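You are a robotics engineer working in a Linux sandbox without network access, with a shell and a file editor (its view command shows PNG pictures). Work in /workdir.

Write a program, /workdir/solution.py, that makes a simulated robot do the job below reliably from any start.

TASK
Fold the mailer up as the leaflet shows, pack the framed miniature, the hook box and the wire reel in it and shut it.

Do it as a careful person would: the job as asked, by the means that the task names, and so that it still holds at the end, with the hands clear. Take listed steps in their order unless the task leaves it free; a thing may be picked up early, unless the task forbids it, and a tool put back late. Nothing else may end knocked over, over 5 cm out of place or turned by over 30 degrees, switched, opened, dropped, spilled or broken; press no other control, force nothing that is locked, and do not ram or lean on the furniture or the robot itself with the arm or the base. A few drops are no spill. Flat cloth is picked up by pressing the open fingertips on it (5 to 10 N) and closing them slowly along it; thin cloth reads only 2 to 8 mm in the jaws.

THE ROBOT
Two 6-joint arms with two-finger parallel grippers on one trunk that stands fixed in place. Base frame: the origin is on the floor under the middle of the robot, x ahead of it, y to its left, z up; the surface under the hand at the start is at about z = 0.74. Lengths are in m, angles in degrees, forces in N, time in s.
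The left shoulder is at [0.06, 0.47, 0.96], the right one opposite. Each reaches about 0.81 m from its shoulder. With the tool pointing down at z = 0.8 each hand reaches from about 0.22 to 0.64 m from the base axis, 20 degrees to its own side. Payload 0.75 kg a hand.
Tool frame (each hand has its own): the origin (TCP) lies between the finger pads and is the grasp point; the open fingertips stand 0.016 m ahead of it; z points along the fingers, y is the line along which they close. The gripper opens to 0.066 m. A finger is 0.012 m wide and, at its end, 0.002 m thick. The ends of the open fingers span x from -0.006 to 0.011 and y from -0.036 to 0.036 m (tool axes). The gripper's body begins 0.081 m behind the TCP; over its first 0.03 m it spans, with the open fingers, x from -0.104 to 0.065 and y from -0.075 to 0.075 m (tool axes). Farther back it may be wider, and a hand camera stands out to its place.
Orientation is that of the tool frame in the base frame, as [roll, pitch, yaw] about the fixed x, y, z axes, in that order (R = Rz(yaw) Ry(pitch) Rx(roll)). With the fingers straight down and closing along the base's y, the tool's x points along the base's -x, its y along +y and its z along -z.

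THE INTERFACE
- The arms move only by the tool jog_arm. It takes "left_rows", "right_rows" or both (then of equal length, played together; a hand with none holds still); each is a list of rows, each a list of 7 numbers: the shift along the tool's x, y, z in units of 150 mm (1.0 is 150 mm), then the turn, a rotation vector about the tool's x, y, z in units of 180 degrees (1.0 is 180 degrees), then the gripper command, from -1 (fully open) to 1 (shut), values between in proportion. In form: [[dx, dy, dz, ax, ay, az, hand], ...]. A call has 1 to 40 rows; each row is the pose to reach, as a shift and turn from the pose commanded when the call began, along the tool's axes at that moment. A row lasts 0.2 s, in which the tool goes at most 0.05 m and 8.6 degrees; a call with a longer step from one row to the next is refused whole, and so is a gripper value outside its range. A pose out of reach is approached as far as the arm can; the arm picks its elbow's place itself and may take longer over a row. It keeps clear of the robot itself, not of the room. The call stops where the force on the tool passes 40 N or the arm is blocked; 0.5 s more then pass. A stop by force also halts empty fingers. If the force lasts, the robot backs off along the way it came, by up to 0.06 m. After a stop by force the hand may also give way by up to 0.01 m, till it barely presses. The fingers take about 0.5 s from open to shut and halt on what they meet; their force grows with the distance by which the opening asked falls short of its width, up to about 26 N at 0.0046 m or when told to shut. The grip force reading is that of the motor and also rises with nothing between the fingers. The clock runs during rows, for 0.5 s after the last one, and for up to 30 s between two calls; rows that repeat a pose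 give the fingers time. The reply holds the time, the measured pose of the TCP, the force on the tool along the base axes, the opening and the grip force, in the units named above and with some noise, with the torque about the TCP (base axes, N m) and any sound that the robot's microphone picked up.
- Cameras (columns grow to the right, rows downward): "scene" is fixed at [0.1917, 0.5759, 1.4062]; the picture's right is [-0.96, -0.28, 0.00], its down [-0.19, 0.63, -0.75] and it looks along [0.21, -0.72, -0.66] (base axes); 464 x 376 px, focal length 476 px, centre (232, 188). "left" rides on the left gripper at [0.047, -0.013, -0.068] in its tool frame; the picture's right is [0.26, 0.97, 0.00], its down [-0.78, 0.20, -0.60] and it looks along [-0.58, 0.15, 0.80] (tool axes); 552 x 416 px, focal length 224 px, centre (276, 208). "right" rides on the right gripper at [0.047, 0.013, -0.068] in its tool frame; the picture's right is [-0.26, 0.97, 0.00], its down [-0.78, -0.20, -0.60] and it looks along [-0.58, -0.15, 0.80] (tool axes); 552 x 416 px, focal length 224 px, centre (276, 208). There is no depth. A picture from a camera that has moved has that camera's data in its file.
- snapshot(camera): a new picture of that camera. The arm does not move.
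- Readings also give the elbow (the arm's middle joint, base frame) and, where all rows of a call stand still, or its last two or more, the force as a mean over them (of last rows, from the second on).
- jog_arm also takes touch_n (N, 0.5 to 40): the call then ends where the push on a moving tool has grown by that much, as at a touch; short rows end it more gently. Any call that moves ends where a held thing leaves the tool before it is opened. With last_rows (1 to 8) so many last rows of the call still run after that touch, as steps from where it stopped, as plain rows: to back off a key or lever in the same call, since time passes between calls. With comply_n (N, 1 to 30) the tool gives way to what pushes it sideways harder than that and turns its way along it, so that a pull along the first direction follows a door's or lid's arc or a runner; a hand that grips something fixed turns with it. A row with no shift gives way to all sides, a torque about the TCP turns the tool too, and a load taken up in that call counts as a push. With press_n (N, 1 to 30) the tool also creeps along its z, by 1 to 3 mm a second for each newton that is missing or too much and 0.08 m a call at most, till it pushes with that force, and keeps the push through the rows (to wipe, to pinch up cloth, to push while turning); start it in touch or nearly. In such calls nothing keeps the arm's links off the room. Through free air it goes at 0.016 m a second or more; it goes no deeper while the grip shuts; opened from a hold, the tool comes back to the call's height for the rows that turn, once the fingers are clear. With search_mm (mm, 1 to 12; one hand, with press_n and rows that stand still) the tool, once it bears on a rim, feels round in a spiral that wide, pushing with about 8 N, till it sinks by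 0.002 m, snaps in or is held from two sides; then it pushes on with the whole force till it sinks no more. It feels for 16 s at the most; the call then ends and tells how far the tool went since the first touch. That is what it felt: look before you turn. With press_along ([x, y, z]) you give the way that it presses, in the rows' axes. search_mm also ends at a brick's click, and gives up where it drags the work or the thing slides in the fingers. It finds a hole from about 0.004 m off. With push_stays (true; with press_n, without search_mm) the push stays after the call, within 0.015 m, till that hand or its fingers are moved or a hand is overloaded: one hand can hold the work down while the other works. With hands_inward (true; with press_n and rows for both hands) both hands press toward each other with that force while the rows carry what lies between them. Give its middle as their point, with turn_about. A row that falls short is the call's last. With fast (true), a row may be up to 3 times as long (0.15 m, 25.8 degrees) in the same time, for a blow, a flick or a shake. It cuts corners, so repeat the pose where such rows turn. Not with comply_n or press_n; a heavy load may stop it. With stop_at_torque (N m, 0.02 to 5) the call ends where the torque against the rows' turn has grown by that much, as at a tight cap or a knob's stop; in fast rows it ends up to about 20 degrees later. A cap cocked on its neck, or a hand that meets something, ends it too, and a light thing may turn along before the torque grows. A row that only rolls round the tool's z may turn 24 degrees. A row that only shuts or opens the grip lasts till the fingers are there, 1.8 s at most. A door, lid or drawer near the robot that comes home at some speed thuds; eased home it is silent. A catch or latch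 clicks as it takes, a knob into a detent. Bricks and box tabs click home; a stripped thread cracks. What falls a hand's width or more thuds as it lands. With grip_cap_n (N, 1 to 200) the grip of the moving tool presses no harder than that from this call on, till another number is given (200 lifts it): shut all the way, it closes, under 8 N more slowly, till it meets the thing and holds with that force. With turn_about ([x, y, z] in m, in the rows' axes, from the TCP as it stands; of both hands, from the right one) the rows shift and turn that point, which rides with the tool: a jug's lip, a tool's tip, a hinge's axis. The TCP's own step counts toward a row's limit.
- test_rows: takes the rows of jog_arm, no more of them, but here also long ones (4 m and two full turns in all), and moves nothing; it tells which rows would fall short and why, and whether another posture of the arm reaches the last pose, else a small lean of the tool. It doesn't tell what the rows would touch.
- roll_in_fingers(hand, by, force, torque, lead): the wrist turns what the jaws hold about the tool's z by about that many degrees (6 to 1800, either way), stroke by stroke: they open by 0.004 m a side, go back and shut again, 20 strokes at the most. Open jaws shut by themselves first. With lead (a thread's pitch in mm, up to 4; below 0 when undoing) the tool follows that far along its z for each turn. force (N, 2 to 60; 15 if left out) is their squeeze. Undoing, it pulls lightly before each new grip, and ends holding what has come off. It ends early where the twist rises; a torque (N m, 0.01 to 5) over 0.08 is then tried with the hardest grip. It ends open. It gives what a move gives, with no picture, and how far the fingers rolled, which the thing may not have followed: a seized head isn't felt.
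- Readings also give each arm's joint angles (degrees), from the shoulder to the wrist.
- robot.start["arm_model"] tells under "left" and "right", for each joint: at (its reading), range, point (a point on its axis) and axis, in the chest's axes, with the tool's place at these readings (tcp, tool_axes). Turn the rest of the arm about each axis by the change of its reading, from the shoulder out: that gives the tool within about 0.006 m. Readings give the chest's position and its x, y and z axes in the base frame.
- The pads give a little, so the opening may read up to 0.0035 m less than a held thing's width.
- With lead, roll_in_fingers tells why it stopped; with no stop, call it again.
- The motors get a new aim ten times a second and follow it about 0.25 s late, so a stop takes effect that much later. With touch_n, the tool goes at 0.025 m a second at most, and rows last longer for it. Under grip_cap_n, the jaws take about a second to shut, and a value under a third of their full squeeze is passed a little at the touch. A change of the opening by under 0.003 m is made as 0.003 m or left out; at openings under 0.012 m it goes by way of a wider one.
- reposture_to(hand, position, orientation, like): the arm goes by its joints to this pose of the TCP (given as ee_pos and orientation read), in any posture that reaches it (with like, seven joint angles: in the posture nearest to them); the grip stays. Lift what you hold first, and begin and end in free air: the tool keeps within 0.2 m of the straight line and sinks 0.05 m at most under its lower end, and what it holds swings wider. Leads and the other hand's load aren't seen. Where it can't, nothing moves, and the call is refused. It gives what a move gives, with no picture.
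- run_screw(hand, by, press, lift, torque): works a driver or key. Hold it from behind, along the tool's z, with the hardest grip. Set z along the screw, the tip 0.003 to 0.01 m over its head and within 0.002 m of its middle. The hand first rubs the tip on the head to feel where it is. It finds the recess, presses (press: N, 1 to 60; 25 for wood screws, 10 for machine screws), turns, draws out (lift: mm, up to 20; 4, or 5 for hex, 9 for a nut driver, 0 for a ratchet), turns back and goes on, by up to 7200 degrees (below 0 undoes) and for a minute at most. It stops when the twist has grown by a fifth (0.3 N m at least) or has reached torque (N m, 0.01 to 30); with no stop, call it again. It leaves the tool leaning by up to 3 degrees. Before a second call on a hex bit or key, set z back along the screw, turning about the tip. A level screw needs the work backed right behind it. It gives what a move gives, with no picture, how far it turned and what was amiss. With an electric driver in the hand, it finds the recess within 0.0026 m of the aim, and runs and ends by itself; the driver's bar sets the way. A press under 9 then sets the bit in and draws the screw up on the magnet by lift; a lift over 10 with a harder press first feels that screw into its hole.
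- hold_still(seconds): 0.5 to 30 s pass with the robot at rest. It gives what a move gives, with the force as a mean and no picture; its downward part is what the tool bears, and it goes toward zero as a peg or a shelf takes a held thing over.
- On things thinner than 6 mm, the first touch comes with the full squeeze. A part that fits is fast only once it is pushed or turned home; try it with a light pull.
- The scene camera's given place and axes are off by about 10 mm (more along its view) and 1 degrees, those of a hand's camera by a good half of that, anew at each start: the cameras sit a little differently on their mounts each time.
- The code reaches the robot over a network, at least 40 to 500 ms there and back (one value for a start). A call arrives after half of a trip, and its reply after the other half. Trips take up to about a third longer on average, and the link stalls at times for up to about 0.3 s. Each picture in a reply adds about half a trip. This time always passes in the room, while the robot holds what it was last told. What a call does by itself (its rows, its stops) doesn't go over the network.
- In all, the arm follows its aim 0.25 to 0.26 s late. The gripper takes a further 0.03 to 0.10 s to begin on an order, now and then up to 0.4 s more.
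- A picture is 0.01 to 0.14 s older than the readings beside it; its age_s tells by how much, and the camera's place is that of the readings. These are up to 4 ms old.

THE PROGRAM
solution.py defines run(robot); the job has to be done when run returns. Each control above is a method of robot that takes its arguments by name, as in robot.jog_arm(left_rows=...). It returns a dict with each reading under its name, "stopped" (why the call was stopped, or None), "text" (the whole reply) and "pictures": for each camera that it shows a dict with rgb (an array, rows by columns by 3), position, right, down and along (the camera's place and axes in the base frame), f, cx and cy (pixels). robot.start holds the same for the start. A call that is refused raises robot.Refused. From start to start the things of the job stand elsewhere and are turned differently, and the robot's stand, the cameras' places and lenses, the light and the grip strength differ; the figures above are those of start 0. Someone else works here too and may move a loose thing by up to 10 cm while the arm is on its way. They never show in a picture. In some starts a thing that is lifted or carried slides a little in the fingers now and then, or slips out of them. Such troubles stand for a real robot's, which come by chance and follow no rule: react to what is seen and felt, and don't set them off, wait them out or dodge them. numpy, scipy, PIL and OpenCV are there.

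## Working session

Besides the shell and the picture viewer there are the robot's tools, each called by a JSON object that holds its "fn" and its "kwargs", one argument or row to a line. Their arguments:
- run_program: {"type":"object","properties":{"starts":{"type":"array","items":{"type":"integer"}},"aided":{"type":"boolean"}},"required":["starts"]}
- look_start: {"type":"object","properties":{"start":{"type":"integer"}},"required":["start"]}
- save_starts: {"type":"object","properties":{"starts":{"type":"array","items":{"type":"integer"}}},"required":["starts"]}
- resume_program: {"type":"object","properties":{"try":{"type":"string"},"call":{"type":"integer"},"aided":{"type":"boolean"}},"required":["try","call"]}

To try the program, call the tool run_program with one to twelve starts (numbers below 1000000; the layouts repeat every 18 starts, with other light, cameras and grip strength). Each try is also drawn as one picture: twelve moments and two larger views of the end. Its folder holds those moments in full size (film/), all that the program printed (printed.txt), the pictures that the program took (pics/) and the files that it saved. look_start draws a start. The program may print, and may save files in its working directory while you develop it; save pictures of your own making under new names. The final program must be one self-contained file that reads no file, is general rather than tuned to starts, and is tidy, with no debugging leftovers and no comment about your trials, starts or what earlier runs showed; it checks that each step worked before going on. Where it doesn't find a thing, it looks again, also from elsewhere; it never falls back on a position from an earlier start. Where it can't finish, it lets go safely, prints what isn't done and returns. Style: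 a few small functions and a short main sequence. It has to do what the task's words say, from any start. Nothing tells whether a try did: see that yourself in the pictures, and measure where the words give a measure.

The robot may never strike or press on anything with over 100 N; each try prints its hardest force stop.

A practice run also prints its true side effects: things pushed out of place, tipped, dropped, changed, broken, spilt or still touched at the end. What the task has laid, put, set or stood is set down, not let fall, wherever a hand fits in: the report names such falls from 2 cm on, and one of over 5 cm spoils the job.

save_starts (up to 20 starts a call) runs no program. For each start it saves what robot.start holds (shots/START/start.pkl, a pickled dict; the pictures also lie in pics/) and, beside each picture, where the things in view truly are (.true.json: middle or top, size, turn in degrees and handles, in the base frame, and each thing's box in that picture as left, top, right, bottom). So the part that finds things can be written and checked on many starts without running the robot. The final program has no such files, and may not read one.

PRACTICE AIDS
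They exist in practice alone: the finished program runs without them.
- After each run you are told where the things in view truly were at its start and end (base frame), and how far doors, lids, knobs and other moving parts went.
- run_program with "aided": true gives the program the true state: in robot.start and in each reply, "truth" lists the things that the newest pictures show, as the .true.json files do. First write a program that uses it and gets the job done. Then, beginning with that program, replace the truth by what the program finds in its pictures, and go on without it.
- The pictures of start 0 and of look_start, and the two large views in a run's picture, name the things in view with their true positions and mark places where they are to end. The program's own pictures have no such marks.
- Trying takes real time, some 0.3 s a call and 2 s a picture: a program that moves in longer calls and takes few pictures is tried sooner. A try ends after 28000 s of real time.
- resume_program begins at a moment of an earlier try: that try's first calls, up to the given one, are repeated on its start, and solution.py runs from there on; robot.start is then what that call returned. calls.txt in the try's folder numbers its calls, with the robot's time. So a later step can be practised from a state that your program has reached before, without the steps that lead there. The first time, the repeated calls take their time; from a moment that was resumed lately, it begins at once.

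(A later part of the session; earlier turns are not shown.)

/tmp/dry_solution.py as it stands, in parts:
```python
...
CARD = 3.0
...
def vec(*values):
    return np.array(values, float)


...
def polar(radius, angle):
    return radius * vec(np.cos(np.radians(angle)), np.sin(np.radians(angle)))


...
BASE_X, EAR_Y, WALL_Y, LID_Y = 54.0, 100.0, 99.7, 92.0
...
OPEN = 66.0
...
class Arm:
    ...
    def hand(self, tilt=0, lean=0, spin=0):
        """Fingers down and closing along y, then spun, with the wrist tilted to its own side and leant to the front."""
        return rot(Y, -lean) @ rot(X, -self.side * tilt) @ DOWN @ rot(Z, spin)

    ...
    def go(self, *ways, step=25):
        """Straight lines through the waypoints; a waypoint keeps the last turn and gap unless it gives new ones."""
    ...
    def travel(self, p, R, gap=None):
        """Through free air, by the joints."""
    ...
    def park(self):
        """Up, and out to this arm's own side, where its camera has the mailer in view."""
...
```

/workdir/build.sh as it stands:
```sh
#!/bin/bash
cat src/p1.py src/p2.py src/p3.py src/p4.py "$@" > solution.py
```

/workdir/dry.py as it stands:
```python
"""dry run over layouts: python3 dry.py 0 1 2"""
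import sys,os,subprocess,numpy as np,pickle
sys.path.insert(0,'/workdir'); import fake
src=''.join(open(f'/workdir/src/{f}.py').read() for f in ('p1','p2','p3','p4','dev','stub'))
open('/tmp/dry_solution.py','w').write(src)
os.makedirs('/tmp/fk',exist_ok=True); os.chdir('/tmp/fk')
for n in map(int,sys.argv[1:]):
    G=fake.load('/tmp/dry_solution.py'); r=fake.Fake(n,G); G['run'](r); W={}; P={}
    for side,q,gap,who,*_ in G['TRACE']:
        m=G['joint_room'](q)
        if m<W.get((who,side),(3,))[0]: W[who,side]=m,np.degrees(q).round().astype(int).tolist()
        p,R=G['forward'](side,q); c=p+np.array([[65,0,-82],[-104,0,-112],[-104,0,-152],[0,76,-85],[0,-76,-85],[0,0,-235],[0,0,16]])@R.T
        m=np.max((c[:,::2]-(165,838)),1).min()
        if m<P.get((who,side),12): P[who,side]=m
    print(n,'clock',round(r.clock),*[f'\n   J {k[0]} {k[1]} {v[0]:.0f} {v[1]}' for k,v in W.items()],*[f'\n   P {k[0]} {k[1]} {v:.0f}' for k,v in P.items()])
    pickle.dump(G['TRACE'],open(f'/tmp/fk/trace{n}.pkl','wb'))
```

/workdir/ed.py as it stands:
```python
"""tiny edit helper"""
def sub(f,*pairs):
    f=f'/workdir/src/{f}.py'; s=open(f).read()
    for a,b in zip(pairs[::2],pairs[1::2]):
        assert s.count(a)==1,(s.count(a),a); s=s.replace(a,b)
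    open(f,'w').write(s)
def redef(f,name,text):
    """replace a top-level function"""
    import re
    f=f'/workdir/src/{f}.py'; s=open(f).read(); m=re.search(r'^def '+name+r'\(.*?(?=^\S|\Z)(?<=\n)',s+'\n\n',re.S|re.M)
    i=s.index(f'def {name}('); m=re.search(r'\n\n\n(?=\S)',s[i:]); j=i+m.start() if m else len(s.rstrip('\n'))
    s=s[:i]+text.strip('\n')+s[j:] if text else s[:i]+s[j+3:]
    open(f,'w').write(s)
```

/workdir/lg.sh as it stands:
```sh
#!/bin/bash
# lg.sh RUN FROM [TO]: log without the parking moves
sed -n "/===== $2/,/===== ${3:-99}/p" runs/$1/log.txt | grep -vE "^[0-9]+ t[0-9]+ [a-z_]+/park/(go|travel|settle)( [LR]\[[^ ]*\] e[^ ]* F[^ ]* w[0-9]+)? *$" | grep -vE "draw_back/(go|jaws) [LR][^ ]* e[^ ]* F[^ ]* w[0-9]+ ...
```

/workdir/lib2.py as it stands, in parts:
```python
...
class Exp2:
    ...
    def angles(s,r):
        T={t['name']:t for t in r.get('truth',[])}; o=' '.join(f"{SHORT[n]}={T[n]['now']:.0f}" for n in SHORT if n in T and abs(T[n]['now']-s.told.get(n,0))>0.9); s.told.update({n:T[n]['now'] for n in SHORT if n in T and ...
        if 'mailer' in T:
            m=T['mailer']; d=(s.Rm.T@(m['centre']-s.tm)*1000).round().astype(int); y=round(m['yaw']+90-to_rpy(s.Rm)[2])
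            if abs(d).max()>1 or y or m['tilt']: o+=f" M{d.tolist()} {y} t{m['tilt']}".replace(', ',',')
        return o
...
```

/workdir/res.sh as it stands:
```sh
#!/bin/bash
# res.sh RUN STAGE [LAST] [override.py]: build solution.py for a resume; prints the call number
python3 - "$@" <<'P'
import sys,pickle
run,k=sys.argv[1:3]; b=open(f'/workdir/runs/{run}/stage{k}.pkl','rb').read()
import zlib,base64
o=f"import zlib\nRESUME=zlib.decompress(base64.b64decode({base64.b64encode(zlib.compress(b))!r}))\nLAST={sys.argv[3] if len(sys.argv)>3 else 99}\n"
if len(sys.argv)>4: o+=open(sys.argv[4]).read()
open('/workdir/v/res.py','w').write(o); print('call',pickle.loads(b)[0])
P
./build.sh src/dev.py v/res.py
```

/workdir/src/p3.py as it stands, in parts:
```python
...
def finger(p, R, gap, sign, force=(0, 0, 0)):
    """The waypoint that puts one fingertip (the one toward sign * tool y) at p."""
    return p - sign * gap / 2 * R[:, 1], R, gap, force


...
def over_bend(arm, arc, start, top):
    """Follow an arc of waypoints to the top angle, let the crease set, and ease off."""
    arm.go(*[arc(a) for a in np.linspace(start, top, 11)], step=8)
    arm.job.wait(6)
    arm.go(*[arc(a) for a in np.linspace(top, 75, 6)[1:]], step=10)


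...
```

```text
truly, parts that move: mailer front wall turns from 90 (shut) to 0 (open) degrees: 0 at the start, 0 to 141.2 on the way, 89.3 at the end; mailer left front ear turns from 90 (shut) to 0 (open) degrees: -0 at the start, -13 to 152.3 on the way, 89.5 at the end; mailer left outer wall turns from 90 (shut) to 0 (open) degrees: -0 at the start, -0.1 to 90.4 on the way, 89.6 at the end; mailer left wall top turns from 90 (shut) to 0 (open) degrees: 0 at the start, 0 to 91.1 on the way, 81.8 at the end; mailer right front ear turns from 90 (shut) to 0 (open) degrees: -0 at the start, -13 to 150.5 on the way, 89.5 at the end; mailer left inner wall turns from 90 (shut) to 0 (open) degrees: 0 at the start, 0 to 103.1 on the way, 97.5 at the end; mailer back wall turns from 90 (shut) to 0 (open) degrees: -0 at the start, -0 to 91.2 on the way, 91.1 at the end; mailer right outer wall turns from 90 (shut) to 0 (open) degrees: -0 at the start, -0.1 to 90.4 on the way, 89.6 at the end
the right arm does not reach
the right arm was stopped: stopped in row 5 (right hand): the held thing left the tool; the commanded pose is now the measured one

start 275: the program ran to its end; ended at 1807 s after 773 calls; force stops 0; side effects: none; picture: runs/080_start275/film.png
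truly, at the start (base frame, m): mailer middle [0.289, -0.073, 0.741], turned -79.0 degrees; framed miniature middle [0.417, 0.254, 0.748], turned -23.0 degrees; mailer inside top [0.293, -0.072, 0.743], turned -79.0 degrees; hook box middle [0.593, -0.318, 0.748], turned -97.0 degrees; wire reel middle [0.441, -0.28, 0.748], turned 117.0 degrees; mailer left back ear middle [0.347, 0.065, 0.741], turned to 0.0 degrees (shut 90.0, open 0.0); mailer left outer wall middle [0.263, 0.059, 0.741], turned to -0.0 degrees (shut 90.0, open 0.0); mailer left wall top middle [0.256, 0.093, 0.741], turned to 0.0 degrees (shut 90.0, open 0.0); mailer left lid wing middle [0.433, 0.073, 0.741], turned to 0.0 degrees (shut 90.0, open 0.0); mailer left inner wall middle [0.249, 0.127, 0.741], turned to 0.0 degrees (shut 90.0, open 0.0); mailer back wall middle [0.373, -0.056, 0.741], turned to -0.0 degrees (shut 90.0, open 0.0); mailer lid middle [0.456, -0.04, 0.741], turned to -0.0 degrees (shut 90.0, open 0.0); mailer right inner wall middle [0.33, -0.273, 0.741], turned to 0.0 degrees (shut 90.0, open 0.0); mailer right wall top middle [0.323, -0.24, 0.741], turned to 0.0 degrees (shut 90.0, open 0.0); mailer right outer wall middle [0.316, -0.206, 0.741], turned to -0.0 degrees (shut 90.0, open 0.0); mailer tuck flap middle [0.534, -0.024, 0.741], turned to -0.0 degrees (shut 90.0, open 0.0)
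truly, at the end (base frame, m): mailer middle [0.367, -0.018, 0.741], turned -91.0 degrees; framed miniature middle [0.366, 0.017, 0.751], turned -180.0 degrees; mailer inside top [0.371, -0.018, 0.743], turned -91.0 degrees; hook box middle [0.397, -0.054, 0.751], turned -92.0 degrees; wire reel middle [0.349, -0.057, 0.751], turned 118.0 degrees; mailer right wall top middle [0.366, -0.118, 0.805], turned to 80.2 degrees (shut 90.0, open 0.0); mailer left wall top middle [0.368, 0.083, 0.805], turned to 76.5 degrees (shut 90.0, open 0.0); mailer right outer wall middle [0.366, -0.121, 0.773], turned to 89.6 degrees (shut 90.0, open 0.0); mailer left outer wall middle [0.368, 0.086, 0.773], turned to 89.7 degrees (shut 90.0, open 0.0); mailer right inner wall middle [0.366, -0.114, 0.775], turned to 99.1 degrees (shut 90.0, open 0.0); mailer left inner wall middle [0.368, 0.079, 0.775], turned to 102.6 degrees (shut 90.0, open 0.0); mailer right lid wing middle [0.368, -0.107, 0.779], turned to 97.4 degrees (shut 90.0, open 0.0); mailer left lid wing middle [0.369, 0.072, 0.779], turned to 96.0 degrees (shut 90.0, open 0.0); mailer right back ear middle [0.396, -0.118, 0.771], turned to 89.5 degrees (shut 90.0, open 0.0); mailer lid middle [0.368, -0.018, 0.802], turned to 91.5 degrees (shut 90.0, open 0.0); mailer front wall middle [0.313, -0.017, 0.773], turned to 89.3 degrees (shut 90.0, open 0.0)
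truly, parts that move: mailer left back ear turns from 90 (shut) to 0 (open) degrees: 0 at the start, 0 to 156.8 on the way, 89.5 at the end; mailer left outer wall turns from 90 (shut) to 0 (open) degrees: -0 at the start, -0.1 to 92.4 on the way, 89.7 at the end; mailer left wall top turns from 90 (shut) to 0 (open) degrees: 0 at the start, 0 to 82.3 on the way, 76.5 at the end; mailer left lid wing turns from 90 (shut) to 0 (open) degrees: 0 at the start, 0 to 162.7 on the way, 96 at the end; mailer left inner wall turns from 90 (shut) to 0 (open) degrees: 0 at the start, 0 to 109.8 on the way, 102.6 at the end; mailer back wall turns from 90 (shut) to 0 (open) degrees: -0 at the start, -0 to 92.5 on the way, 91.1 at the end; mailer lid turns from 90 (shut) to 0 (open) degrees: -0 at the start, -1.6 to 91.5 on the way, 91.5 at the end; mailer right inner wall turns from 90 (shut) to 0 (open) degrees: 0 at the start, 0 to 106.5 on the way, 99.1 at the end

start 270: the program ran to its end; ended at 1598 s after 772 calls; force stops 0; side effects: none; picture: runs/080_start270/film.png
truly, at the start (base frame, m): mailer middle [0.347, -0.091, 0.741], turned -91.0 degrees; framed miniature middle [0.506, 0.205, 0.748], turned 32.0 degrees; mailer inside top [0.351, -0.091, 0.743], turned -91.0 degrees; hook box middle [0.554, -0.313, 0.748], turned -148.0 degrees; wire reel middle [0.465, -0.297, 0.748], turned 95.0 degrees; mailer left wall top middle [0.35, 0.079, 0.741], turned to 0.0 degrees (shut 90.0, open 0.0); mailer left inner wall middle [0.351, 0.113, 0.741], turned to 0.0 degrees (shut 90.0, open 0.0); mailer left outer wall middle [0.35, 0.044, 0.741], turned to -0.0 degrees (shut 90.0, open 0.0); mailer right inner wall middle [0.342,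 -0.295, 0.741], turned to 0.0 degrees (shut 90.0, open 0.0); mailer left front ear middle [0.265, 0.035, 0.741], turned to -0.0 degrees (shut 90.0, open 0.0); mailer right wall top middle [0.343, -0.261, 0.741], turned to 0.0 degrees (shut 90.0, open 0.0); mailer left back ear middle [0.433, 0.031, 0.741], turned to 0.0 degrees (shut 90.0, open 0.0); mailer right outer wall middle [0.343, -0.226, 0.741], turned to -0.0 degrees (shut 90.0, open 0.0); mailer right back ear middle [0.428, -0.216, 0.741], turned to 0.0 degrees (shut 90.0, open 0.0); mailer right front ear middle [0.26, -0.213, 0.741], turned to -0.0 degrees (shut 90.0, open 0.0); mailer left lid wing middle [0.519, 0.021, 0.741], turned to 0.0 degrees (shut 90.0, open 0.0)
truly, at the end (base frame, m): mailer middle [0.374, -0.016, 0.741], turned -90.0 degrees; framed miniature middle [0.376, 0.017, 0.751], turned 180.0 degrees; mailer inside top [0.378, -0.016, 0.743], turned -90.0 degrees; hook box middle [0.407, -0.052, 0.751], turned -90.0 degrees; wire reel middle [0.36, -0.057, 0.751], turned 96.0 degrees; mailer left wall top middle [0.373, 0.084, 0.805], turned to 80.4 degrees (shut 90.0, open 0.0); mailer right wall top middle [0.374, -0.116, 0.805], turned to 78.8 degrees (shut 90.0, open 0.0); mailer left outer wall middle [0.373, 0.088, 0.773], turned to 89.6 degrees (shut 90.0, open 0.0); mailer right outer wall middle [0.374, -0.119, 0.773], turned to 89.7 degrees (shut 90.0, open 0.0); mailer left inner wall middle [0.373, 0.081, 0.775], turned to 98.8 degrees (shut 90.0, open 0.0); mailer left lid wing middle [0.375, 0.073, 0.779], turned to 97.4 degrees (shut 90.0, open 0.0); mailer right inner wall middle [0.374, -0.112, 0.775], turned to 100.4 degrees (shut 90.0, open 0.0); mailer right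 lid wing middle [0.375, -0.105, 0.779], turned to 97.2 degrees (shut 90.0, open 0.0); mailer right back ear middle [0.403, -0.116, 0.771], turned to 89.5 degrees (shut 90.0, open 0.0); mailer lid middle [0.374, -0.016, 0.802], turned to 91.5 degrees (shut 90.0, open 0.0); mailer front wall middle [0.319, -0.016, 0.773], turned to 89.4 degrees (shut 90.0, open 0.0)
truly, parts that move: mailer left wall top turns from 90 (shut) to 0 (open) degrees: 0 at the start, 0 to 91.4 on the way, 80.4 at the end; mailer left inner wall turns from 90 (shut) to 0 (open) degrees: 0 at the start, -0.1 to 111.2 on the way, 98.8 at the end; mailer left outer wall turns from 90 (shut) to 0 (open) degrees: -0 at the start, -0.1 to 90.4 on the way, 89.6 at the end; mailer right inner wall turns from 90 (shut) to 0 (open) degrees: 0 at the start, 0 to 110.1 on the way, 100.4 at the end; mailer left front ear turns from 90 (shut) to 0 (open) degrees: -0 at the start, -17.7 to 155 on the way, 89.5 at the end; mailer right wall top turns from 90 (shut) to 0 (open) degrees: 0 at the start, -0.1 to 86.7 on the way, 78.8 at the end; mailer left back ear turns from 90 (shut) to 0 (open) degrees: 0 at the start, 0 to 155.3 on the way, 89.5 at the end; mailer right outer wall turns from 90 (shut) to 0 (open) degrees: -0 at the start, -0.1 to 90.7 on the way, 89.7 at the end

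start 273: the program ran to its end; ended at 1675 s after 799 calls; force stops 1, the hardest at 40 N; side effects: none; picture: runs/080_start273/film.png
truly, at the start (base frame, m): mailer middle [0.351, -0.139, 0.741], turned -87.0 degrees; framed miniature middle [0.48, 0.224, 0.748], turned 70.0 degrees; mailer inside top [0.355, -0.139, 0.743], turned -87.0 degrees; hook box middle [0.345, -0.463, 0.748], turned 5.0 degrees; wire reel middle [0.267, -0.407, 0.748], turned 126.0 degrees; mailer left front ear middle [0.261, -0.019, 0.741], turned to -0.0 degrees (shut 90.0, open 0.0); mailer left outer wall middle [0.345, -0.004, 0.741], turned to -0.0 degrees (shut 90.0, open 0.0); mailer front wall middle [0.266, -0.143, 0.741], turned to 0.0 degrees (shut 90.0, open 0.0); mailer left wall top middle [0.343, 0.031, 0.741], turned to 0.0 degrees (shut 90.0, open 0.0); mailer left inner wall middle [0.341, 0.065, 0.741], turned to 0.0 degrees (shut 90.0, open 0.0); mailer left back ear middle [0.429, -0.011, 0.741], turned to 0.0 degrees (shut 90.0, open 0.0); mailer back wall middle [0.436, -0.135, 0.741], turned to -0.0 degrees (shut 90.0, open 0.0); mailer right inner wall middle [0.36, -0.343, 0.741], turned to 0.0 degrees (shut 90.0, open 0.0); mailer right wall top middle [0.359, -0.309, 0.741], turned to 0.0 degrees (shut 90.0, open 0.0); mailer right front ear middle [0.273, -0.267, 0.741], turned to -0.0 degrees (shut 90.0, open 0.0); mailer right outer wall middle [0.357, -0.274, 0.741], turned to -0.0 degrees (shut 90.0, open 0.0)
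truly, at the end (base frame, m): mailer middle [0.366, -0.011, 0.741], turned -91.0 degrees; framed miniature middle [0.367, 0.022, 0.751], turned -179.0 degrees; mailer inside top [0.37, -0.011, 0.743], turned -91.0 degrees; hook box middle [0.397, -0.042, 0.751], turned 88.0 degrees; wire reel middle [0.347, -0.05, 0.751], turned -170.0 degrees; mailer right wall top middle [0.365, -0.111, 0.805], turned to 84.8 degrees (shut 90.0, open 0.0); mailer left wall top middle [0.367, 0.089, 0.805], turned to 82.5 degrees (shut 90.0, open 0.0); mailer right outer wall middle [0.365, -0.115, 0.773], turned to 89.6 degrees (shut 90.0, open 0.0); mailer left outer wall middle [0.367, 0.093, 0.773], turned to 89.6 degrees (shut 90.0, open 0.0); mailer right inner wall middle [0.365, -0.107, 0.774], turned to 94.5 degrees (shut 90.0, open 0.0); mailer left inner wall middle [0.367, 0.085, 0.774], turned to 96.8 degrees (shut 90.0, open 0.0); mailer right lid wing middle [0.366, -0.101, 0.779], turned to 95.9 degrees (shut 90.0, open 0.0); mailer left lid wing middle [0.368, 0.078, 0.779], turned to 96.6 degrees (shut 90.0, open 0.0); mailer right back ear middle [0.395, -0.111, 0.771], turned to 89.5 degrees (shut 90.0, open 0.0); mailer lid middle [0.367, -0.011, 0.802], turned to 91.5 degrees (shut 90.0, open 0.0); mailer front wall middle [0.312, -0.01, 0.773], turned to 89.4 degrees (shut 90.0, open 0.0)
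truly, parts that move: mailer left front ear turns from 90 (shut) to 0 (open) degrees: -0 at the start, -19 to 153.7 on the way, 89.5 at the end; mailer left outer wall turns from 90 (shut) to 0 (open) degrees: -0 at the start, -0.1 to 91.6 on the way, 89.6 at the end; mailer front wall turns from 90 (shut) to 0 (open) degrees: 0 at the start, 0 to 143.4 on the way, 89.4 at the end; mailer left wall top turns from 90 (shut) to 0 (open) degrees: 0 at the start, -0.7 to 88.6 on the way, 82.5 at the end; mailer left inner wall turns from 90 (shut) to 0 (open) degrees: 0 at the start, -0.8 to 109.5 on the way, 96.8 at the end; mailer left back ear turns from 90 (shut) to 0 (open) degrees: 0 at the start, 0 to 159 on the way, 89.5 at the end; mailer back wall turns from 90 (shut) to 0 (open) degrees: -0 at the start, -0 to 92.5 on the way, 91 at the end; mailer right inner wall turns from 90 (shut) to 0 (open) degrees: 0 at the start, 0 to 106.7 on the way, 94.5 at the end
the left arm was stopped: stopped in row 3 (right hand): the force on the tool passed its limit at 40 N (the readings are from after the stop); the commanded pose is now the measured one
```

```bash
cd /workdir; grep -B7 -A22 "force on the tool" runs/080_start273/log.txt | cut -c1-200; echo ======; grep -B6 -A16 "PRINT the right arm was stopped" runs/080_start266/log.txt | cut -c1-200; echo =====;  grep -B8 -A3 "PRINT the hook" runs/080_start267/log.txt | cut -c1-200; echo; grep -c WRONG runs/080_*/log.txt | tr '\n' ' '; grep -h WRONG runs/080_*/log.txt | cut -c1-100
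```

```text
306 t611 start_side_flap/park/travel L[-56,199,176] e[-1,-1,1] F[5,-3,-1] w66 
308 t612 look/more_views/snap 
# look err [-0.9  0.8  0.7] 
309 t615 start_side_flap/lift_flap/travel L[-2,209,105] e[0,0,-1] F[-4,2,1] w66 
310 t617 start_side_flap/lift_flap/go L[-1,209,14] e[1,0,1] F[1,-1,2] w66 
311 t619 start_side_flap/lift_flap/go L[-1,208,5] e[1,7,0] F[-5,13,12] w66 
312 t621 start_side_flap/lift_flap/go L[-1,207,5] e[1,6,0] F[-1,0,14] w66 
313 t622 start_side_flap/lift_flap/go L[-3,200,6] e[-1,-1,1] F[-2,1,1] w66 !stopped in row 3 (right hand): the force on the tool passed its limit at 40 N (the readings are from after the stop); the co
314 t624 go/recover/go R[-1,-23,5] e[-2,2,2] F[1,6,20] w0 
# PRINT the left arm was stopped: stopped in row 3 (right hand): the force on the tool passed its limit at 40 N (the readings are from after the stop); the commanded pose is now the measured one
315 t625 let_go/draw_back/go L[-2,200,6] e[0,0,0] F[-2,1,0] w66 
316 t626 let_go/draw_back/jaws L[-2,200,6] e[0,0,0] F[-2,0,1] w66 
317 t628 let_go/draw_back/go L[-4,213,73] e[-2,2,-2] F[-1,0,-3] w66 
318 t630 let_go/park/go L[-3,212,129] e[-1,1,-1] F[-1,-1,-3] w66 
319 t632 let_go/park/travel L[-55,201,173] e[0,1,-2] F[4,-2,0] w66 
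321 t633 look/more_views/snap 
# look err [-0.6  0.5  0.7] 
322 t636 start_side_flap/lift_flap/travel L[-2,210,104] e[0,1,-2] F[-3,3,-1] w66 
323 t638 start_side_flap/lift_flap/go L[-1,210,11] e[1,2,-2] F[0,-1,1] w66 
324 t640 start_side_flap/lift_flap/go L[0,211,5] e[2,9,0] F[-7,17,19] w66 
325 t641 start_side_flap/lift_flap/go L[0,211,5] e[2,9,0] F[-4,5,21] w66 
326 t643 start_side_flap/lift_flap/go L[-4,200,6] e[-2,-2,1] F[-2,8,1] w66 
327 t644 start_side_flap/lift_flap/go L[-4,199,7] e[-2,-3,1] F[-3,10,-2] w66 
328 t650 start_side_flap/lift_flap/go L[-3,177,53] e[-1,11,-8] F[-8,14,8] w66 Lt=12 Li=38 M[-3,-1,0,1,0]
329 t654 start_side_flap/lift_flap/wait R[-1,-24,4] e[-1,0,1] F[0,3,24] w0 Lt=10 Li=42
330 t658 start_side_flap/lift_flap/go L[-3,213,20] e[-1,0,-1] F[1,0,2] w66 Lt=2 Li=19
331 t660 start_side_flap/park/go L[-2,215,128] e[0,2,-2] F[0,-1,-3] w66 
332 t662 start_side_flap/park/travel L[-55,201,172] e[0,1,-3] F[4,-2,0] w66 
333 t663 start_side_flap/park/settle 
335 t664 look/more_views/snap 
# look err [-1.   0.3  0.9] 
336 t668 let_go/park/go R[3,-24,126] e[2,-2,-4] F[0,0,-2] w0 
======
569 t1113 fetch/hover/go R[34,-437,87] e[1,0,-1] F[-4,0,0] w66 
570 t1115 fetch/carry/go R[32,-435,29] e[-1,0,-1] F[1,0,1] w66 
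571 t1116 fetch/carry/go R[33,-436,7] e[0,-1,-1] F[-4,-1,1] w66 
572 t1117 fetch/carry/jaws R[35,-435,6] e[2,0,-2] F[0,-2,2] w58 
573 t1119 fetch/carry/jaws R[35,-435,6] e[2,0,-2] F[0,0,2] w54 
574 t1121 fetch/carry/go R[31,-435,41] e[-2,0,-3] F[-2,-1,1] w0 !stopped in row 5 (right hand): the held thing left the tool; the commanded pose is now the measured one H[40,-430,107,8,0]
# PRINT the right arm was stopped: stopped in row 5 (right hand): the held thing left the tool; the commanded pose is now the measured one
575 t1122 pack/draw_back/go R[31,-435,41] e[0,0,0] F[-1,0,0] w0 
576 t1123 pack/draw_back/jaws R[31,-435,41] e[0,0,0] F[-2,-1,0] w66 
577 t1125 pack/draw_back/go R[65,-424,99] e[0,0,-3] F[0,0,-2] w66 
578 t1127 pack/withdraw/go R[9,-345,128] e[-1,0,-2] F[4,2,-2] w66 
579 t1128 withdraw/park/go R[9,-345,129] e[-1,0,-1] F[5,1,-2] w66 
580 t1131 withdraw/park/travel R[-54,-200,174] e[1,0,-1] F[4,3,-1] w66 
581 t1132 search_table/park/go R[-54,-200,174] e[1,0,-1] F[3,1,-1] w66 
582 t1133 search_table/park/travel R[-54,-200,174] e[0,0,-1] F[4,2,-1] w66 
584 t1134 search_thing/search_table/snap 
585 t1137 search_table/overview/travel R[135,-251,209] e[0,1,-1] F[-6,-3,-1] w66 
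587 t1138 search_table/overview/snap 
588 t1142 search_table/overview/travel R[114,-302,208] e[-1,0,-3] F[4,2,0] w66 
590 t1143 search_table/overview/snap 
591 t1144 search_table/park/go R[114,-302,208] e[-2,0,-2] F[5,2,-1] w66 
592 t1148 search_table/park/travel R[-54,-200,174] e[1,0,-1] F[4,2,0] w66 
594 t1149 look/more_views/snap 
=====
571 t1127 fetch/hover/travel R[10,-345,131] e[0,0,1] F[-3,-2,0] w66 
572 t1128 fetch/hover/go R[19,-411,88] e[0,0,0] F[1,0,2] w66 
574 t1130 fetch/hover/snap 
575 t1131 fetch/hover/go R[19,-412,88] e[-1,-1,0] F[-1,0,2] w66 
576 t1133 fetch/carry/go R[16,-413,31] e[-2,-2,1] F[0,0,1] w66 H[-50,-378,169,8,0]
577 t1134 fetch/carry/go R[18,-412,10] e[-1,-1,2] F[-3,-2,2] w66 
578 t1135 fetch/carry/jaws R[19,-412,9] e[0,-1,1] F[-5,-1,1] w58 
579 t1137 fetch/carry/jaws R[19,-412,9] e[0,-1,1] F[-2,-1,0] w0 
# PRINT the hook box is not in the fingers
580 t1138 pack/draw_back/go R[19,-411,8] e[1,0,1] F[-4,-2,2] w0 
581 t1139 pack/draw_back/jaws R[20,-411,8] e[1,0,1] F[-3,-1,1] w66 
582 t1141 pack/draw_back/go R[25,-378,70] e[-1,-1,1] F[-1,-1,-4] w66 

runs/080_start178/log.txt:3 runs/080_start189/log.txt:0 runs/080_start266/log.txt:1 runs/080_start267/log.txt:0 runs/080_start269/log.txt:0 runs/080_start270/log.txt:0 runs/080_start271/log.txt:0 runs/080_start273/log.txt:0 runs/080_start274/log.txt:0 runs/080_start275/log.txt:0 runs/080_start276/log.txt:0 runs/080_start277/log.txt:0 # look err [-0.4 -3.6 -0.2] WRONG
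# look err [ 1.1 -4.4  0.1] WRONG
# look err [ 1.4 -3.8  0.5] WRONG
# look err [ 2.8  1.8 -0.2] Rbe 12/17 WRONG
```

```bash
cd /workdir && for d in runs/080_start*; do echo "$d $(grep -E 'hold_wall_top/go' $d/log.txt | awk 'NR%2==0 {print $4}' | tr '\n' ' ') $(grep 'shut_lid/go' $d/log.txt | grep -oE 'tuck=[0-9]+' | tr '\n' ' ') ears $(grep -c 'fold_front_ear/go' $d/log.txt) front $(grep -c 'fold_front_wall/go' $d/log.txt) roll $(grep -c 'rock_wall/wait' $d/log.txt) press $(grep -c 'press_wall_top/go' $d/log.txt) wing $(grep -c 'fold_wing/go' $d/log.txt) flap $(grep -c 'start_side_flap/lift_flap/wait' $d/log.txt) ear $(grep -c 'fold_back_ear/over_bend/wait' $d/log.txt)"; done; grep -h "look err" runs/080_*/log.txt | grep -oE "(front|Rfe|Lfe|back|lid|Lw|Rw|Lo|Ro) -?[0-9]+/-?[0-9]+" | sort | uniq -c | sort -k2 | awk '{printf "%s×%s %s; ", $1,$2,$3}'
```

```text
runs/080_start178 L[-2,99,71]  tuck=96 tuck=111 tuck=88  ears 2 front 1 roll 2 press 0 wing 2 flap 2 ear 2
runs/080_start189 L[-1,98,71]  tuck=100 tuck=112 tuck=109 tuck=88  ears 2 front 1 roll 2 press 0 wing 2 flap 2 ear 2
runs/080_start266 L[-1,99,71]  tuck=98 tuck=112 tuck=109 tuck=88  ears 2 front 1 roll 2 press 0 wing 2 flap 2 ear 2
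runs/080_start267 L[0,99,72]  tuck=92 tuck=108 tuck=104 tuck=88  ears 2 front 1 roll 2 press 0 wing 2 flap 3 ear 2
runs/080_start269 L[-2,99,71]  tuck=98 tuck=112 tuck=110 tuck=88  ears 2 front 3 roll 2 press 0 wing 2 flap 2 ear 2
runs/080_start270 L[-1,99,70]  tuck=100 tuck=112 tuck=109 tuck=88  ears 2 front 1 roll 2 press 0 wing 2 flap 2 ear 2
runs/080_start271 L[-1,100,71]  tuck=96 tuck=109 tuck=88  ears 2 front 1 roll 2 press 0 wing 2 flap 2 ear 3
runs/080_start273 L[-1,98,73]  tuck=98 tuck=109 tuck=105 tuck=88  ears 2 front 1 roll 2 press 0 wing 2 flap 3 ear 2
runs/080_start274 L[-1,99,72]  tuck=98 tuck=110 tuck=106 tuck=88  ears 2 front 1 roll 2 press 0 wing 2 flap 2 ear 2
runs/080_start275 L[1,101,70]  tuck=96 tuck=111 tuck=109 tuck=88  ears 2 front 1 roll 2 press 0 wing 2 flap 2 ear 2
runs/080_start276 L[-1,101,69]  tuck=97 tuck=112 tuck=109 tuck=88  ears 2 front 1 roll 2 press 0 wing 2 flap 2 ear 2
runs/080_start277 L[-1,100,71]  tuck=96 tuck=110 tuck=106 tuck=88  ears 2 front 1 roll 2 press 0 wing 2 flap 2 ear 2
2×Lfe 91/86; 7×Lw 84/96; 3×Lw 85/99; 3×Lw 86/99; 7×Lw 87/97; 1×Lw 88/97; 2×Lw 88/98; 6×Lw 89/97; 4×Lw 89/98; 6×Lw 90/100; 2×Rw 102/97; 5×Rw 103/97; 2×Rw 104/97; 1×front 82/88; 2×lid 83/91; 8×lid 84/91; 1×lid 85/91; 
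```

```bash
cd /workdir && W=170 ./lg.sh 080_start269 3 5 | sed -n '20,200p' | grep -v "/snap"; echo =====; grep -B12 -A3 WRONG runs/080_start178/log.txt | cut -c1-150 | grep -v "park/" | head -60
```

```text
194 pinch/jaws R[66,-100,35] e[-2,0,-1] F[2,0,1] w10 
195 pinch/jaws R[66,-100,35] e[-2,0,-1] F[-1,0,4] w2 
196 slide_to/go R[86,2,35] e[-1,-2,-1] F[-6,-5,1] w2 M[17,100,-1,2,0]
# look err [-0.1  0.1  0.9] 
# look err [-1.6  0.5  0.9] 
207 pinch/go R[68,-102,34] e[0,-2,-2] F[1,1,2] w37 
208 pinch/jaws R[67,-102,33] e[-1,-2,-3] F[0,-1,2] w10 
209 pinch/jaws R[66,-103,33] e[-2,-3,-3] F[1,0,3] w2 M[-4,-4,-1,2,0]
211 press/go L[-91,26,13] e[-2,1,-2] F[0,-1,1] w0 
212 press/go L[-92,26,4] e[-3,1,1] F[-1,3,24] w0 
213 steer_back_wall/go R[-12,-103,125] e[3,-3,-1] F[5,5,-4] w2 back=27 front=45 M[-21,-4,-1,41,46]
214 start_front_wall/wait L[-92,26,4] e[-3,1,1] F[-1,3,24] w0 R[-13,-103,125] e[2,-3,0] F[4,4,-3] w2 
215 steer_back_wall/go R[33,-102,92] e[0,-2,-2] F[-4,-6,0] w2 back=32 front=20 M[-8,-4,-1,20,20]
219 park/travel L[-54,200,175] e[1,0,0] F[4,-2,1] w66 M[-6,-3,-1,21,20]
220 steer_back_wall/go R[78,-100,50] e[10,0,14] F[-2,-4,12] w2 Ro=3 back=30 M[-1,-1,0,17,17]
222 draw_back/jaws R[79,-100,49] e[11,0,13] F[2,1,0] w34 Ro=0 M[5,-1,-1,29,30]
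# PRINT TIPPED
229 press/go R[-12,-166,15] e[-2,-1,0] F[1,1,2] w0 M[-3,-1,-1,8,6]
230 press/go R[-13,-165,2] e[-3,0,-1] F[2,3,17] w0 M[-3,-1,-1,2,0]
# look err [-1.1  0.6  0.7] 
# look err [-0.4  0.1  0.7] 
238 press/go L[-23,45,13] e[-1,-1,-2] F[-2,4,2] w0 
239 press/go L[-22,43,4] e[0,-2,1] F[2,-4,17] w0 
# look err [-1.9  0.1  0.9] 
243 pinch/go R[68,-101,34] e[-1,-1,-2] F[0,0,1] w36 
244 pinch/jaws R[68,-100,33] e[-1,0,-2] F[0,0,2] w9 
245 pinch/jaws R[67,-100,33] e[-2,0,-2] F[1,0,3] w2 
246 steer_back_wall/go R[29,-101,30] e[-1,-1,0] F[1,-1,3] w2 back=90
247 bend_back_wall/wait L[-22,44,5] e[-1,-1,2] F[2,-4,19] w0 R[29,-101,30] e[-1,-1,0] F[0,1,3] w2 
248 steer_back_wall/go R[53,-100,37] e[-2,0,-2] F[-4,-3,-1] w2 back=50
250 draw_back/jaws R[53,-100,37] e[-2,0,-2] F[1,1,0] w34 back=45
# look err [-1.8  0.   0.1] 
# state Rbe=89 back=45 front=20 Lbe=92 spot [364.8 -17.4  -1.1] cpu 2
# ===== 4 raise the front wall
# look err [-0.2  0.5 -0. ] 
261 press/go L[27,28,13] e[-1,0,-2] F[0,-1,2] w0 
262 press/go L[27,27,2] e[-1,-1,-1] F[4,-4,19] w0 
# look err [-0.7  0.9 -0. ] 
266 fold_front_wall/go R[-84,-62,20] e[-2,0,2] F[0,1,4] w66 front=10
267 over_bend/go R[-5,-60,27] e[0,2,-1] F[-3,-3,2] w14 front=17
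268 over_bend/wait L[27,27,2] e[-1,0,-1] F[0,-1,18] w0 R[-4,-60,28] e[1,2,-1] F[-2,-2,1] w14 
269 over_bend/go R[-44,-62,54] e[-1,0,0] F[-1,-4,1] w50 
# look err [-1.3  0.5 -0. ] 
280 fold_front_wall/go R[-83,-64,18] e[-2,-2,0] F[-1,-1,3] w66 front=8
281 over_bend/go R[-5,-61,30] e[0,1,1] F[-3,-2,2] w14 front=16
282 over_bend/wait L[27,27,2] e[-2,0,-1] F[2,-2,20] w0 R[-3,-60,29] e[2,2,1] F[-2,-2,2] w14 
283 over_bend/go R[-43,-61,54] e[1,1,0] F[-2,-3,1] w50 
# look err [-1.5  0.8  0. ] 
294 fold_front_wall/go R[-84,-64,17] e[-2,-2,-1] F[0,0,2] w66 
295 over_bend/go R[-12,-57,33] e[-8,5,5] F[-7,-7,10] w15 Lfe=-6 Rfe=-6 front=138
296 over_bend/wait L[28,27,2] e[-2,1,-1] F[3,0,20] w0 R[-11,-57,32] e[-6,5,4] F[-7,-4,8] w15 Lfe=-12 Rfe=-12 front=140
297 over_bend/go R[-44,-61,54] e[0,1,0] F[-2,-4,2] w51 Lfe=-1 Rfe=-1 front=82
# look err [-1.4  0.8  0.4] 
# look err [-1.4  0.5  0.5] 
310 lift_flap/go R[-3,-209,13] e[-1,0,0] F[-1,0,1] w66 
311 lift_flap/go R[-3,-200,5] e[-1,1,0] F[-3,-8,6] w66 
312 lift_flap/go R[-3,-201,5] e[-1,1,-1] F[3,3,14] w65 
313 lift_flap/go R[-3,-200,5] e[-1,2,0] F[-2,-7,1] w66 
314 lift_flap/go R[-3,-199,5] e[-1,2,0] F[-3,-8,-4] w66 
315 lift_flap/go R[-5,-166,54] e[-3,0,-7] F[-3,-6,1] w66 Rt=40 Ri=17 Ro=3
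316 lift_flap/wait L[27,28,2] e[-2,1,-1] F[1,0,21] w0 
317 lift_flap/go R[-4,-215,21] e[-2,-2,-1] F[0,1,2] w66 Rt=18 Ri=5 Ro=0
# look err [-1.4 -0.1  0.6] 
# look err [-1.3  0.5  0.6] Ri 21/5 Rt 3/18 
327 press/go R[0,-26,14] e[0,-1,-1] F[0,-1,2] w0 
328 press/go R[1,-26,3] e[1,-1,0] F[6,4,16] w0 
# look err [-0.6  0.3  0.4] Rt 3/18 Ri 22/5 
332 lift_flap/go L[-2,210,11] e[0,2,-2] F[1,0,2] w66 
333 lift_flap/go L[-3,200,4] e[-1,-1,-2] F[-3,7,7] w66 
334 lift_flap/go L[-4,201,3] e[-2,0,-2] F[2,-6,12] w65 
335 lift_flap/go L[-4,200,4] e[-2,-1,-1] F[-2,7,0] w66 
336 lift_flap/go L[-4,199,4] e[-2,-2,-1] F[-2,9,-4] w66 
337 lift_flap/go L[-3,176,54] e[-1,10,-7] F[-5,11,7] w66 Lt=20 Li=32
338 lift_flap/wait R[0,-27,2] e[0,-2,-1] F[3,1,18] w0 Lt=17 Li=37
339 lift_flap/go L[-3,214,20] e[-1,1,-2] F[0,-1,1] w66 Lt=6 Li=15
342 snap/wait M[-5,-2,0,1,0]
# look err [-0.  -0.4  0.2] Rt 3/18 Ri 22/5 
# state Rbe=89 Rt=18 Ri=5 back=44 Lt=6 Li=15 front=82 Lbe=92 spot [365.5 -18.7  -1. ] cpu 3
# ===== 5 fold the front ears
=====
135 t257 fold_back_ear/lift_flap/go L[81,127,19] e[1,0,-2] F[3,-5,-4] w66 Lbe=12
136 t259 bend/fold_back_ear/go L[81,113,19] e[1,1,-1] F[-2,4,1] w66 Lbe=13
137 t264 fold_back_ear/over_bend/go L[82,53,21] e[2,0,-1] F[-3,7,2] w30 Lbe=157
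138 t271 fold_back_ear/over_bend/wait L[82,52,20] e[2,-1,-1] F[-2,6,3] w30 R[-1,-26,2] e[-1,-4,-1] F[0,-3,20] w0 
139 t273 fold_back_ear/over_bend/go L[79,83,48] e[-1,0,-1] F[3,-6,-3] w61 Lbe=94
143 t279 look/more_views/snap 
144 t285 look/more_views/travel L[0,229,175] e[0,-1,0] F[-1,3,-1] w66 
146 t286 look/more_views/snap 
# look err [-0.4 -3.6 -0.2] WRONG
152 t301 look/more_views/snap 
# look err [ 1.1 -4.4  0.1] WRONG
153 t305 hold_base/press/travel L[0,25,125] e[2,0,0] F[-1,6,0] w0 
154 t307 hold_base/press/go L[-2,25,17] e[0,0,2] F[0,-1,1] w0 
155 t310 hold_base/press/go L[-4,26,4] e[-2,1,1] F[0,2,19] w0 
--
168 t341 fold_back_ear/over_bend/go R[82,-54,23] e[2,-1,1] F[-3,-3,3] w30 Rbe=152
169 t348 fold_back_ear/over_bend/wait L[-3,22,4] e[-1,1,1] F[1,0,22] w0 R[82,-53,22] e[2,0,1] F[-3,-2,2] w30 
170 t350 fold_back_ear/over_bend/go R[80,-84,49] e[0,-1,0] F[4,2,-3] w61 Rbe=90
174 t356 look/more_views/snap 
# look err [0.1 0.4 0.3] 
# state Rbe=90 Lbe=93 spot [ 345.9 -103.6    8.3] cpu 2
# ===== 3 start the front and back walls
178 t365 look/more_views/snap 
# look err [ 1.4 -3.8  0.5] WRONG
179 t368 hold_base/press/travel L[0,45,125] e[0,0,0] F[-2,7,0] w0 
180 t371 hold_base/press/go L[-2,48,11] e[-2,3,-4] F[-1,5,2] w0 
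181 t373 hold_base/press/go L[0,43,4] e[0,-2,1] F[2,-7,19] w0 
```

```bash
cd /workdir && export OMP_NUM_THREADS=1 && cat > v/ed81.py <<'E'
from ed import *
redef('p3', 'fold_front_wall', '''
def fold_front_wall(arm):
    def arc(a, radius=50, lean=14):
        x, z = polar(radius, a) + polar(CARD / 2, a - 90)
        R = arm.hand(np.interp(a, [50, 100], [0, 20]), np.interp(a, [60, 110], [lean, 0]), 90 * arm.side)
        return finger(vec(-BASE_X - x, 62 * arm.side, z + CARD / 2), R, np.interp(a, [60, 110], [OPEN, 14]), -arm.side)

    start = max(8, arm.job.angles['front'] - 24)
    p, R = arc(start, 68, 5)[:2]
    arm.travel(p + 90 * Z, R, OPEN)
    arm.go((p,))
    over_bend(arm, arc, start, 149)
    arm.park()
''')
E
PYTHONPATH=. python3 v/ed81.py && python3 dry.py 17 16 2>&1 | tail -8; for d in runs/080_start* runs/079_start*; do grep -B1 "===== 4" $d/log.txt | grep -oE "front=[0-9]+|spot \[[^]]*\]" | tr '\n' ' '; echo; done; ./res.sh 080_start269 4 4
```

```text
   no plan hook box [ 680. -395.   70.]
   no plan hook box [ 607.6 -375.6   70. ]
   no plan wire reel [ 645. -297.  -63.]
17 clock 1750
   no plan hook box [ 519. -293.  201.]
   no plan hook box [ 454.  -330.5  201. ]
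16 clock 1722
front=30 spot [365.8 -20.1  -2.8] 
front=31 spot [368.3 -68.2   0.5] 
front=31 spot [364.3 -18.5  -2.2] 
front=30 spot [363.1 -63.2  -1.9] 
front=20 spot [364.8 -17.4  -1.1] 
front=31 spot [366.4 -17.5  -1.4] 
front=32 spot [370.  -17.7  -1.5] 
front=31 spot [365.6 -14.2  -1.2] 
front=31 spot [373.4 -15.1  -1.4] 
front=32 spot [369.4 -19.5   0.2] 
front=31 spot [368.5 -16.6  -1.1] 
front=31 spot [366.8 -19.5  -0.9] 
front=31 spot [367.4 -18.4  -0.7] 
front=32 spot [369.1 -22.3   1. ] 
front=31 spot [364.5 -19.2  -1.2] 
spot [365.2 -70.3  -1.6] 
front=31 spot [368.9 -14.1  -1. ] 
front=30 spot [368.1 -20.9  -0.9] 
front=30 spot [367.  -15.6  -1.7] 
front=31 spot [366.3 -19.6  -1.9] 
front=30 spot [371.5  -1.2  -2.5] 
front=31 spot [367.6 -13.2  -2.2] 
front=30 spot [365.9 -16.2  -1.4] 
front=32 spot [368.3 -13.   -0.7] 
call 257
```

{"fn": "resume_program", "kwargs": {
  "try": "080_start269",
  "call": 257,
  "aided": true
}}

```text
start 269: the program ran to its end; ended at 597 s after 60 calls; force stops 0; side effects: none; picture: runs/081_start269/film.png
truly, at the start (base frame, m): mailer middle [0.344, -0.122, 0.741], turned -89.0 degrees; framed miniature middle [0.445, 0.293, 0.748], turned 122.0 degrees; mailer inside top [0.348, -0.122, 0.743], turned -89.0 degrees; hook box middle [0.68, -0.395, 0.748], turned -20.0 degrees; wire reel middle [0.645, -0.297, 0.748], turned -63.0 degrees; mailer right back ear middle [0.429, -0.245, 0.741], turned to 0.0 degrees (shut 90.0, open 0.0); mailer right lid wing middle [0.515, -0.236, 0.741], turned to 0.0 degrees (shut 90.0, open 0.0); mailer right wall top middle [0.346, -0.292, 0.741], turned to 0.0 degrees (shut 90.0, open 0.0); mailer right inner wall middle [0.346, -0.326, 0.741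], turned to 0.0 degrees (shut 90.0, open 0.0); mailer right outer wall middle [0.345, -0.257, 0.741], turned to -0.0 degrees (shut 90.0, open 0.0); mailer back wall middle [0.43, -0.121, 0.741], turned to -0.0 degrees (shut 90.0, open 0.0); mailer lid middle [0.514, -0.121, 0.741], turned to -0.0 degrees (shut 90.0, open 0.0); mailer left front ear middle [0.259, 0.001, 0.741], turned to -0.0 degrees (shut 90.0, open 0.0); mailer left outer wall middle [0.343, 0.013, 0.741], turned to -0.0 degrees (shut 90.0, open 0.0); mailer left wall top middle [0.343, 0.048, 0.741], turned to 0.0 degrees (shut 90.0, open 0.0); mailer left inner wall middle [0.342, 0.082, 0.741], turned to 0.0 degrees (shut 90.0, open 0.0)
truly, at the end (base frame, m): mailer middle [0.362, -0.019, 0.741], turned -92.0 degrees; framed miniature middle [0.445, 0.293, 0.748], turned 122.0 degrees; mailer inside top [0.366, -0.019, 0.743], turned -92.0 degrees; hook box middle [0.68, -0.395, 0.748], turned -20.0 degrees; wire reel middle [0.645, -0.297, 0.748], turned -63.0 degrees; mailer right front ear middle [0.299, -0.141, 0.771], turned to -3.4 degrees (shut 90.0, open 0.0); mailer left front ear middle [0.306, 0.106, 0.771], turned to -3.5 degrees (shut 90.0, open 0.0); mailer right inner wall middle [0.356, -0.221, 0.754], turned to 3.4 degrees (shut 90.0, open 0.0); mailer left inner wall middle [0.367, 0.183, 0.752], turned to 4.2 degrees (shut 90.0, open 0.0); mailer right wall top middle [0.357, -0.189, 0.743], turned to 17.2 degrees (shut 90.0, open 0.0); mailer left wall top middle [0.367, 0.15, 0.742], turned to 13.3 degrees (shut 90.0, open 0.0); mailer right outer wall middle [0.358, -0.154, 0.742], turned to 0.0 degrees (shut 90.0, open 0.0); mailer left outer wall middle [0.366,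 0.116, 0.742], turned to 0.0 degrees (shut 90.0, open 0.0); mailer right back ear middle [0.418, -0.121, 0.78], turned to 89.0 degrees (shut 90.0, open 0.0); mailer left back ear middle [0.423, 0.078, 0.78], turned to 92.0 degrees (shut 90.0, open 0.0); mailer right lid wing middle [0.495, -0.138, 0.822], turned to -0.0 degrees (shut 90.0, open 0.0)
truly, parts that move: mailer right back ear turns from 90 (shut) to 0 (open) degrees: 0 at the start, 0 to 152.2 on the way, 89 at the end; mailer right lid wing turns from 90 (shut) to 0 (open) degrees: 0 at the start, 0 to 0 on the way, -0 at the end; mailer right wall top turns from 90 (shut) to 0 (open) degrees: 0 at the start, 0 to 37.9 on the way, 17.2 at the end; mailer right inner wall turns from 90 (shut) to 0 (open) degrees: 0 at the start, 0 to 15.4 on the way, 3.4 at the end; mailer right outer wall turns from 90 (shut) to 0 (open) degrees: -0 at the start, -0.1 to 5.7 on the way, 0 at the end; mailer back wall turns from 90 (shut) to 0 (open) degrees: -0 at the start, -0 to 89.6 on the way, 44.5 at the end; mailer lid turns from 90 (shut) to 0 (open) degrees: -0 at the start, -0.7 to -0 on the way, -0.5 at the end; mailer left front ear turns from 90 (shut) to 0 (open) degrees: -0 at the start, -16.1 to 0.4 on the way, -3.5 at the end
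```

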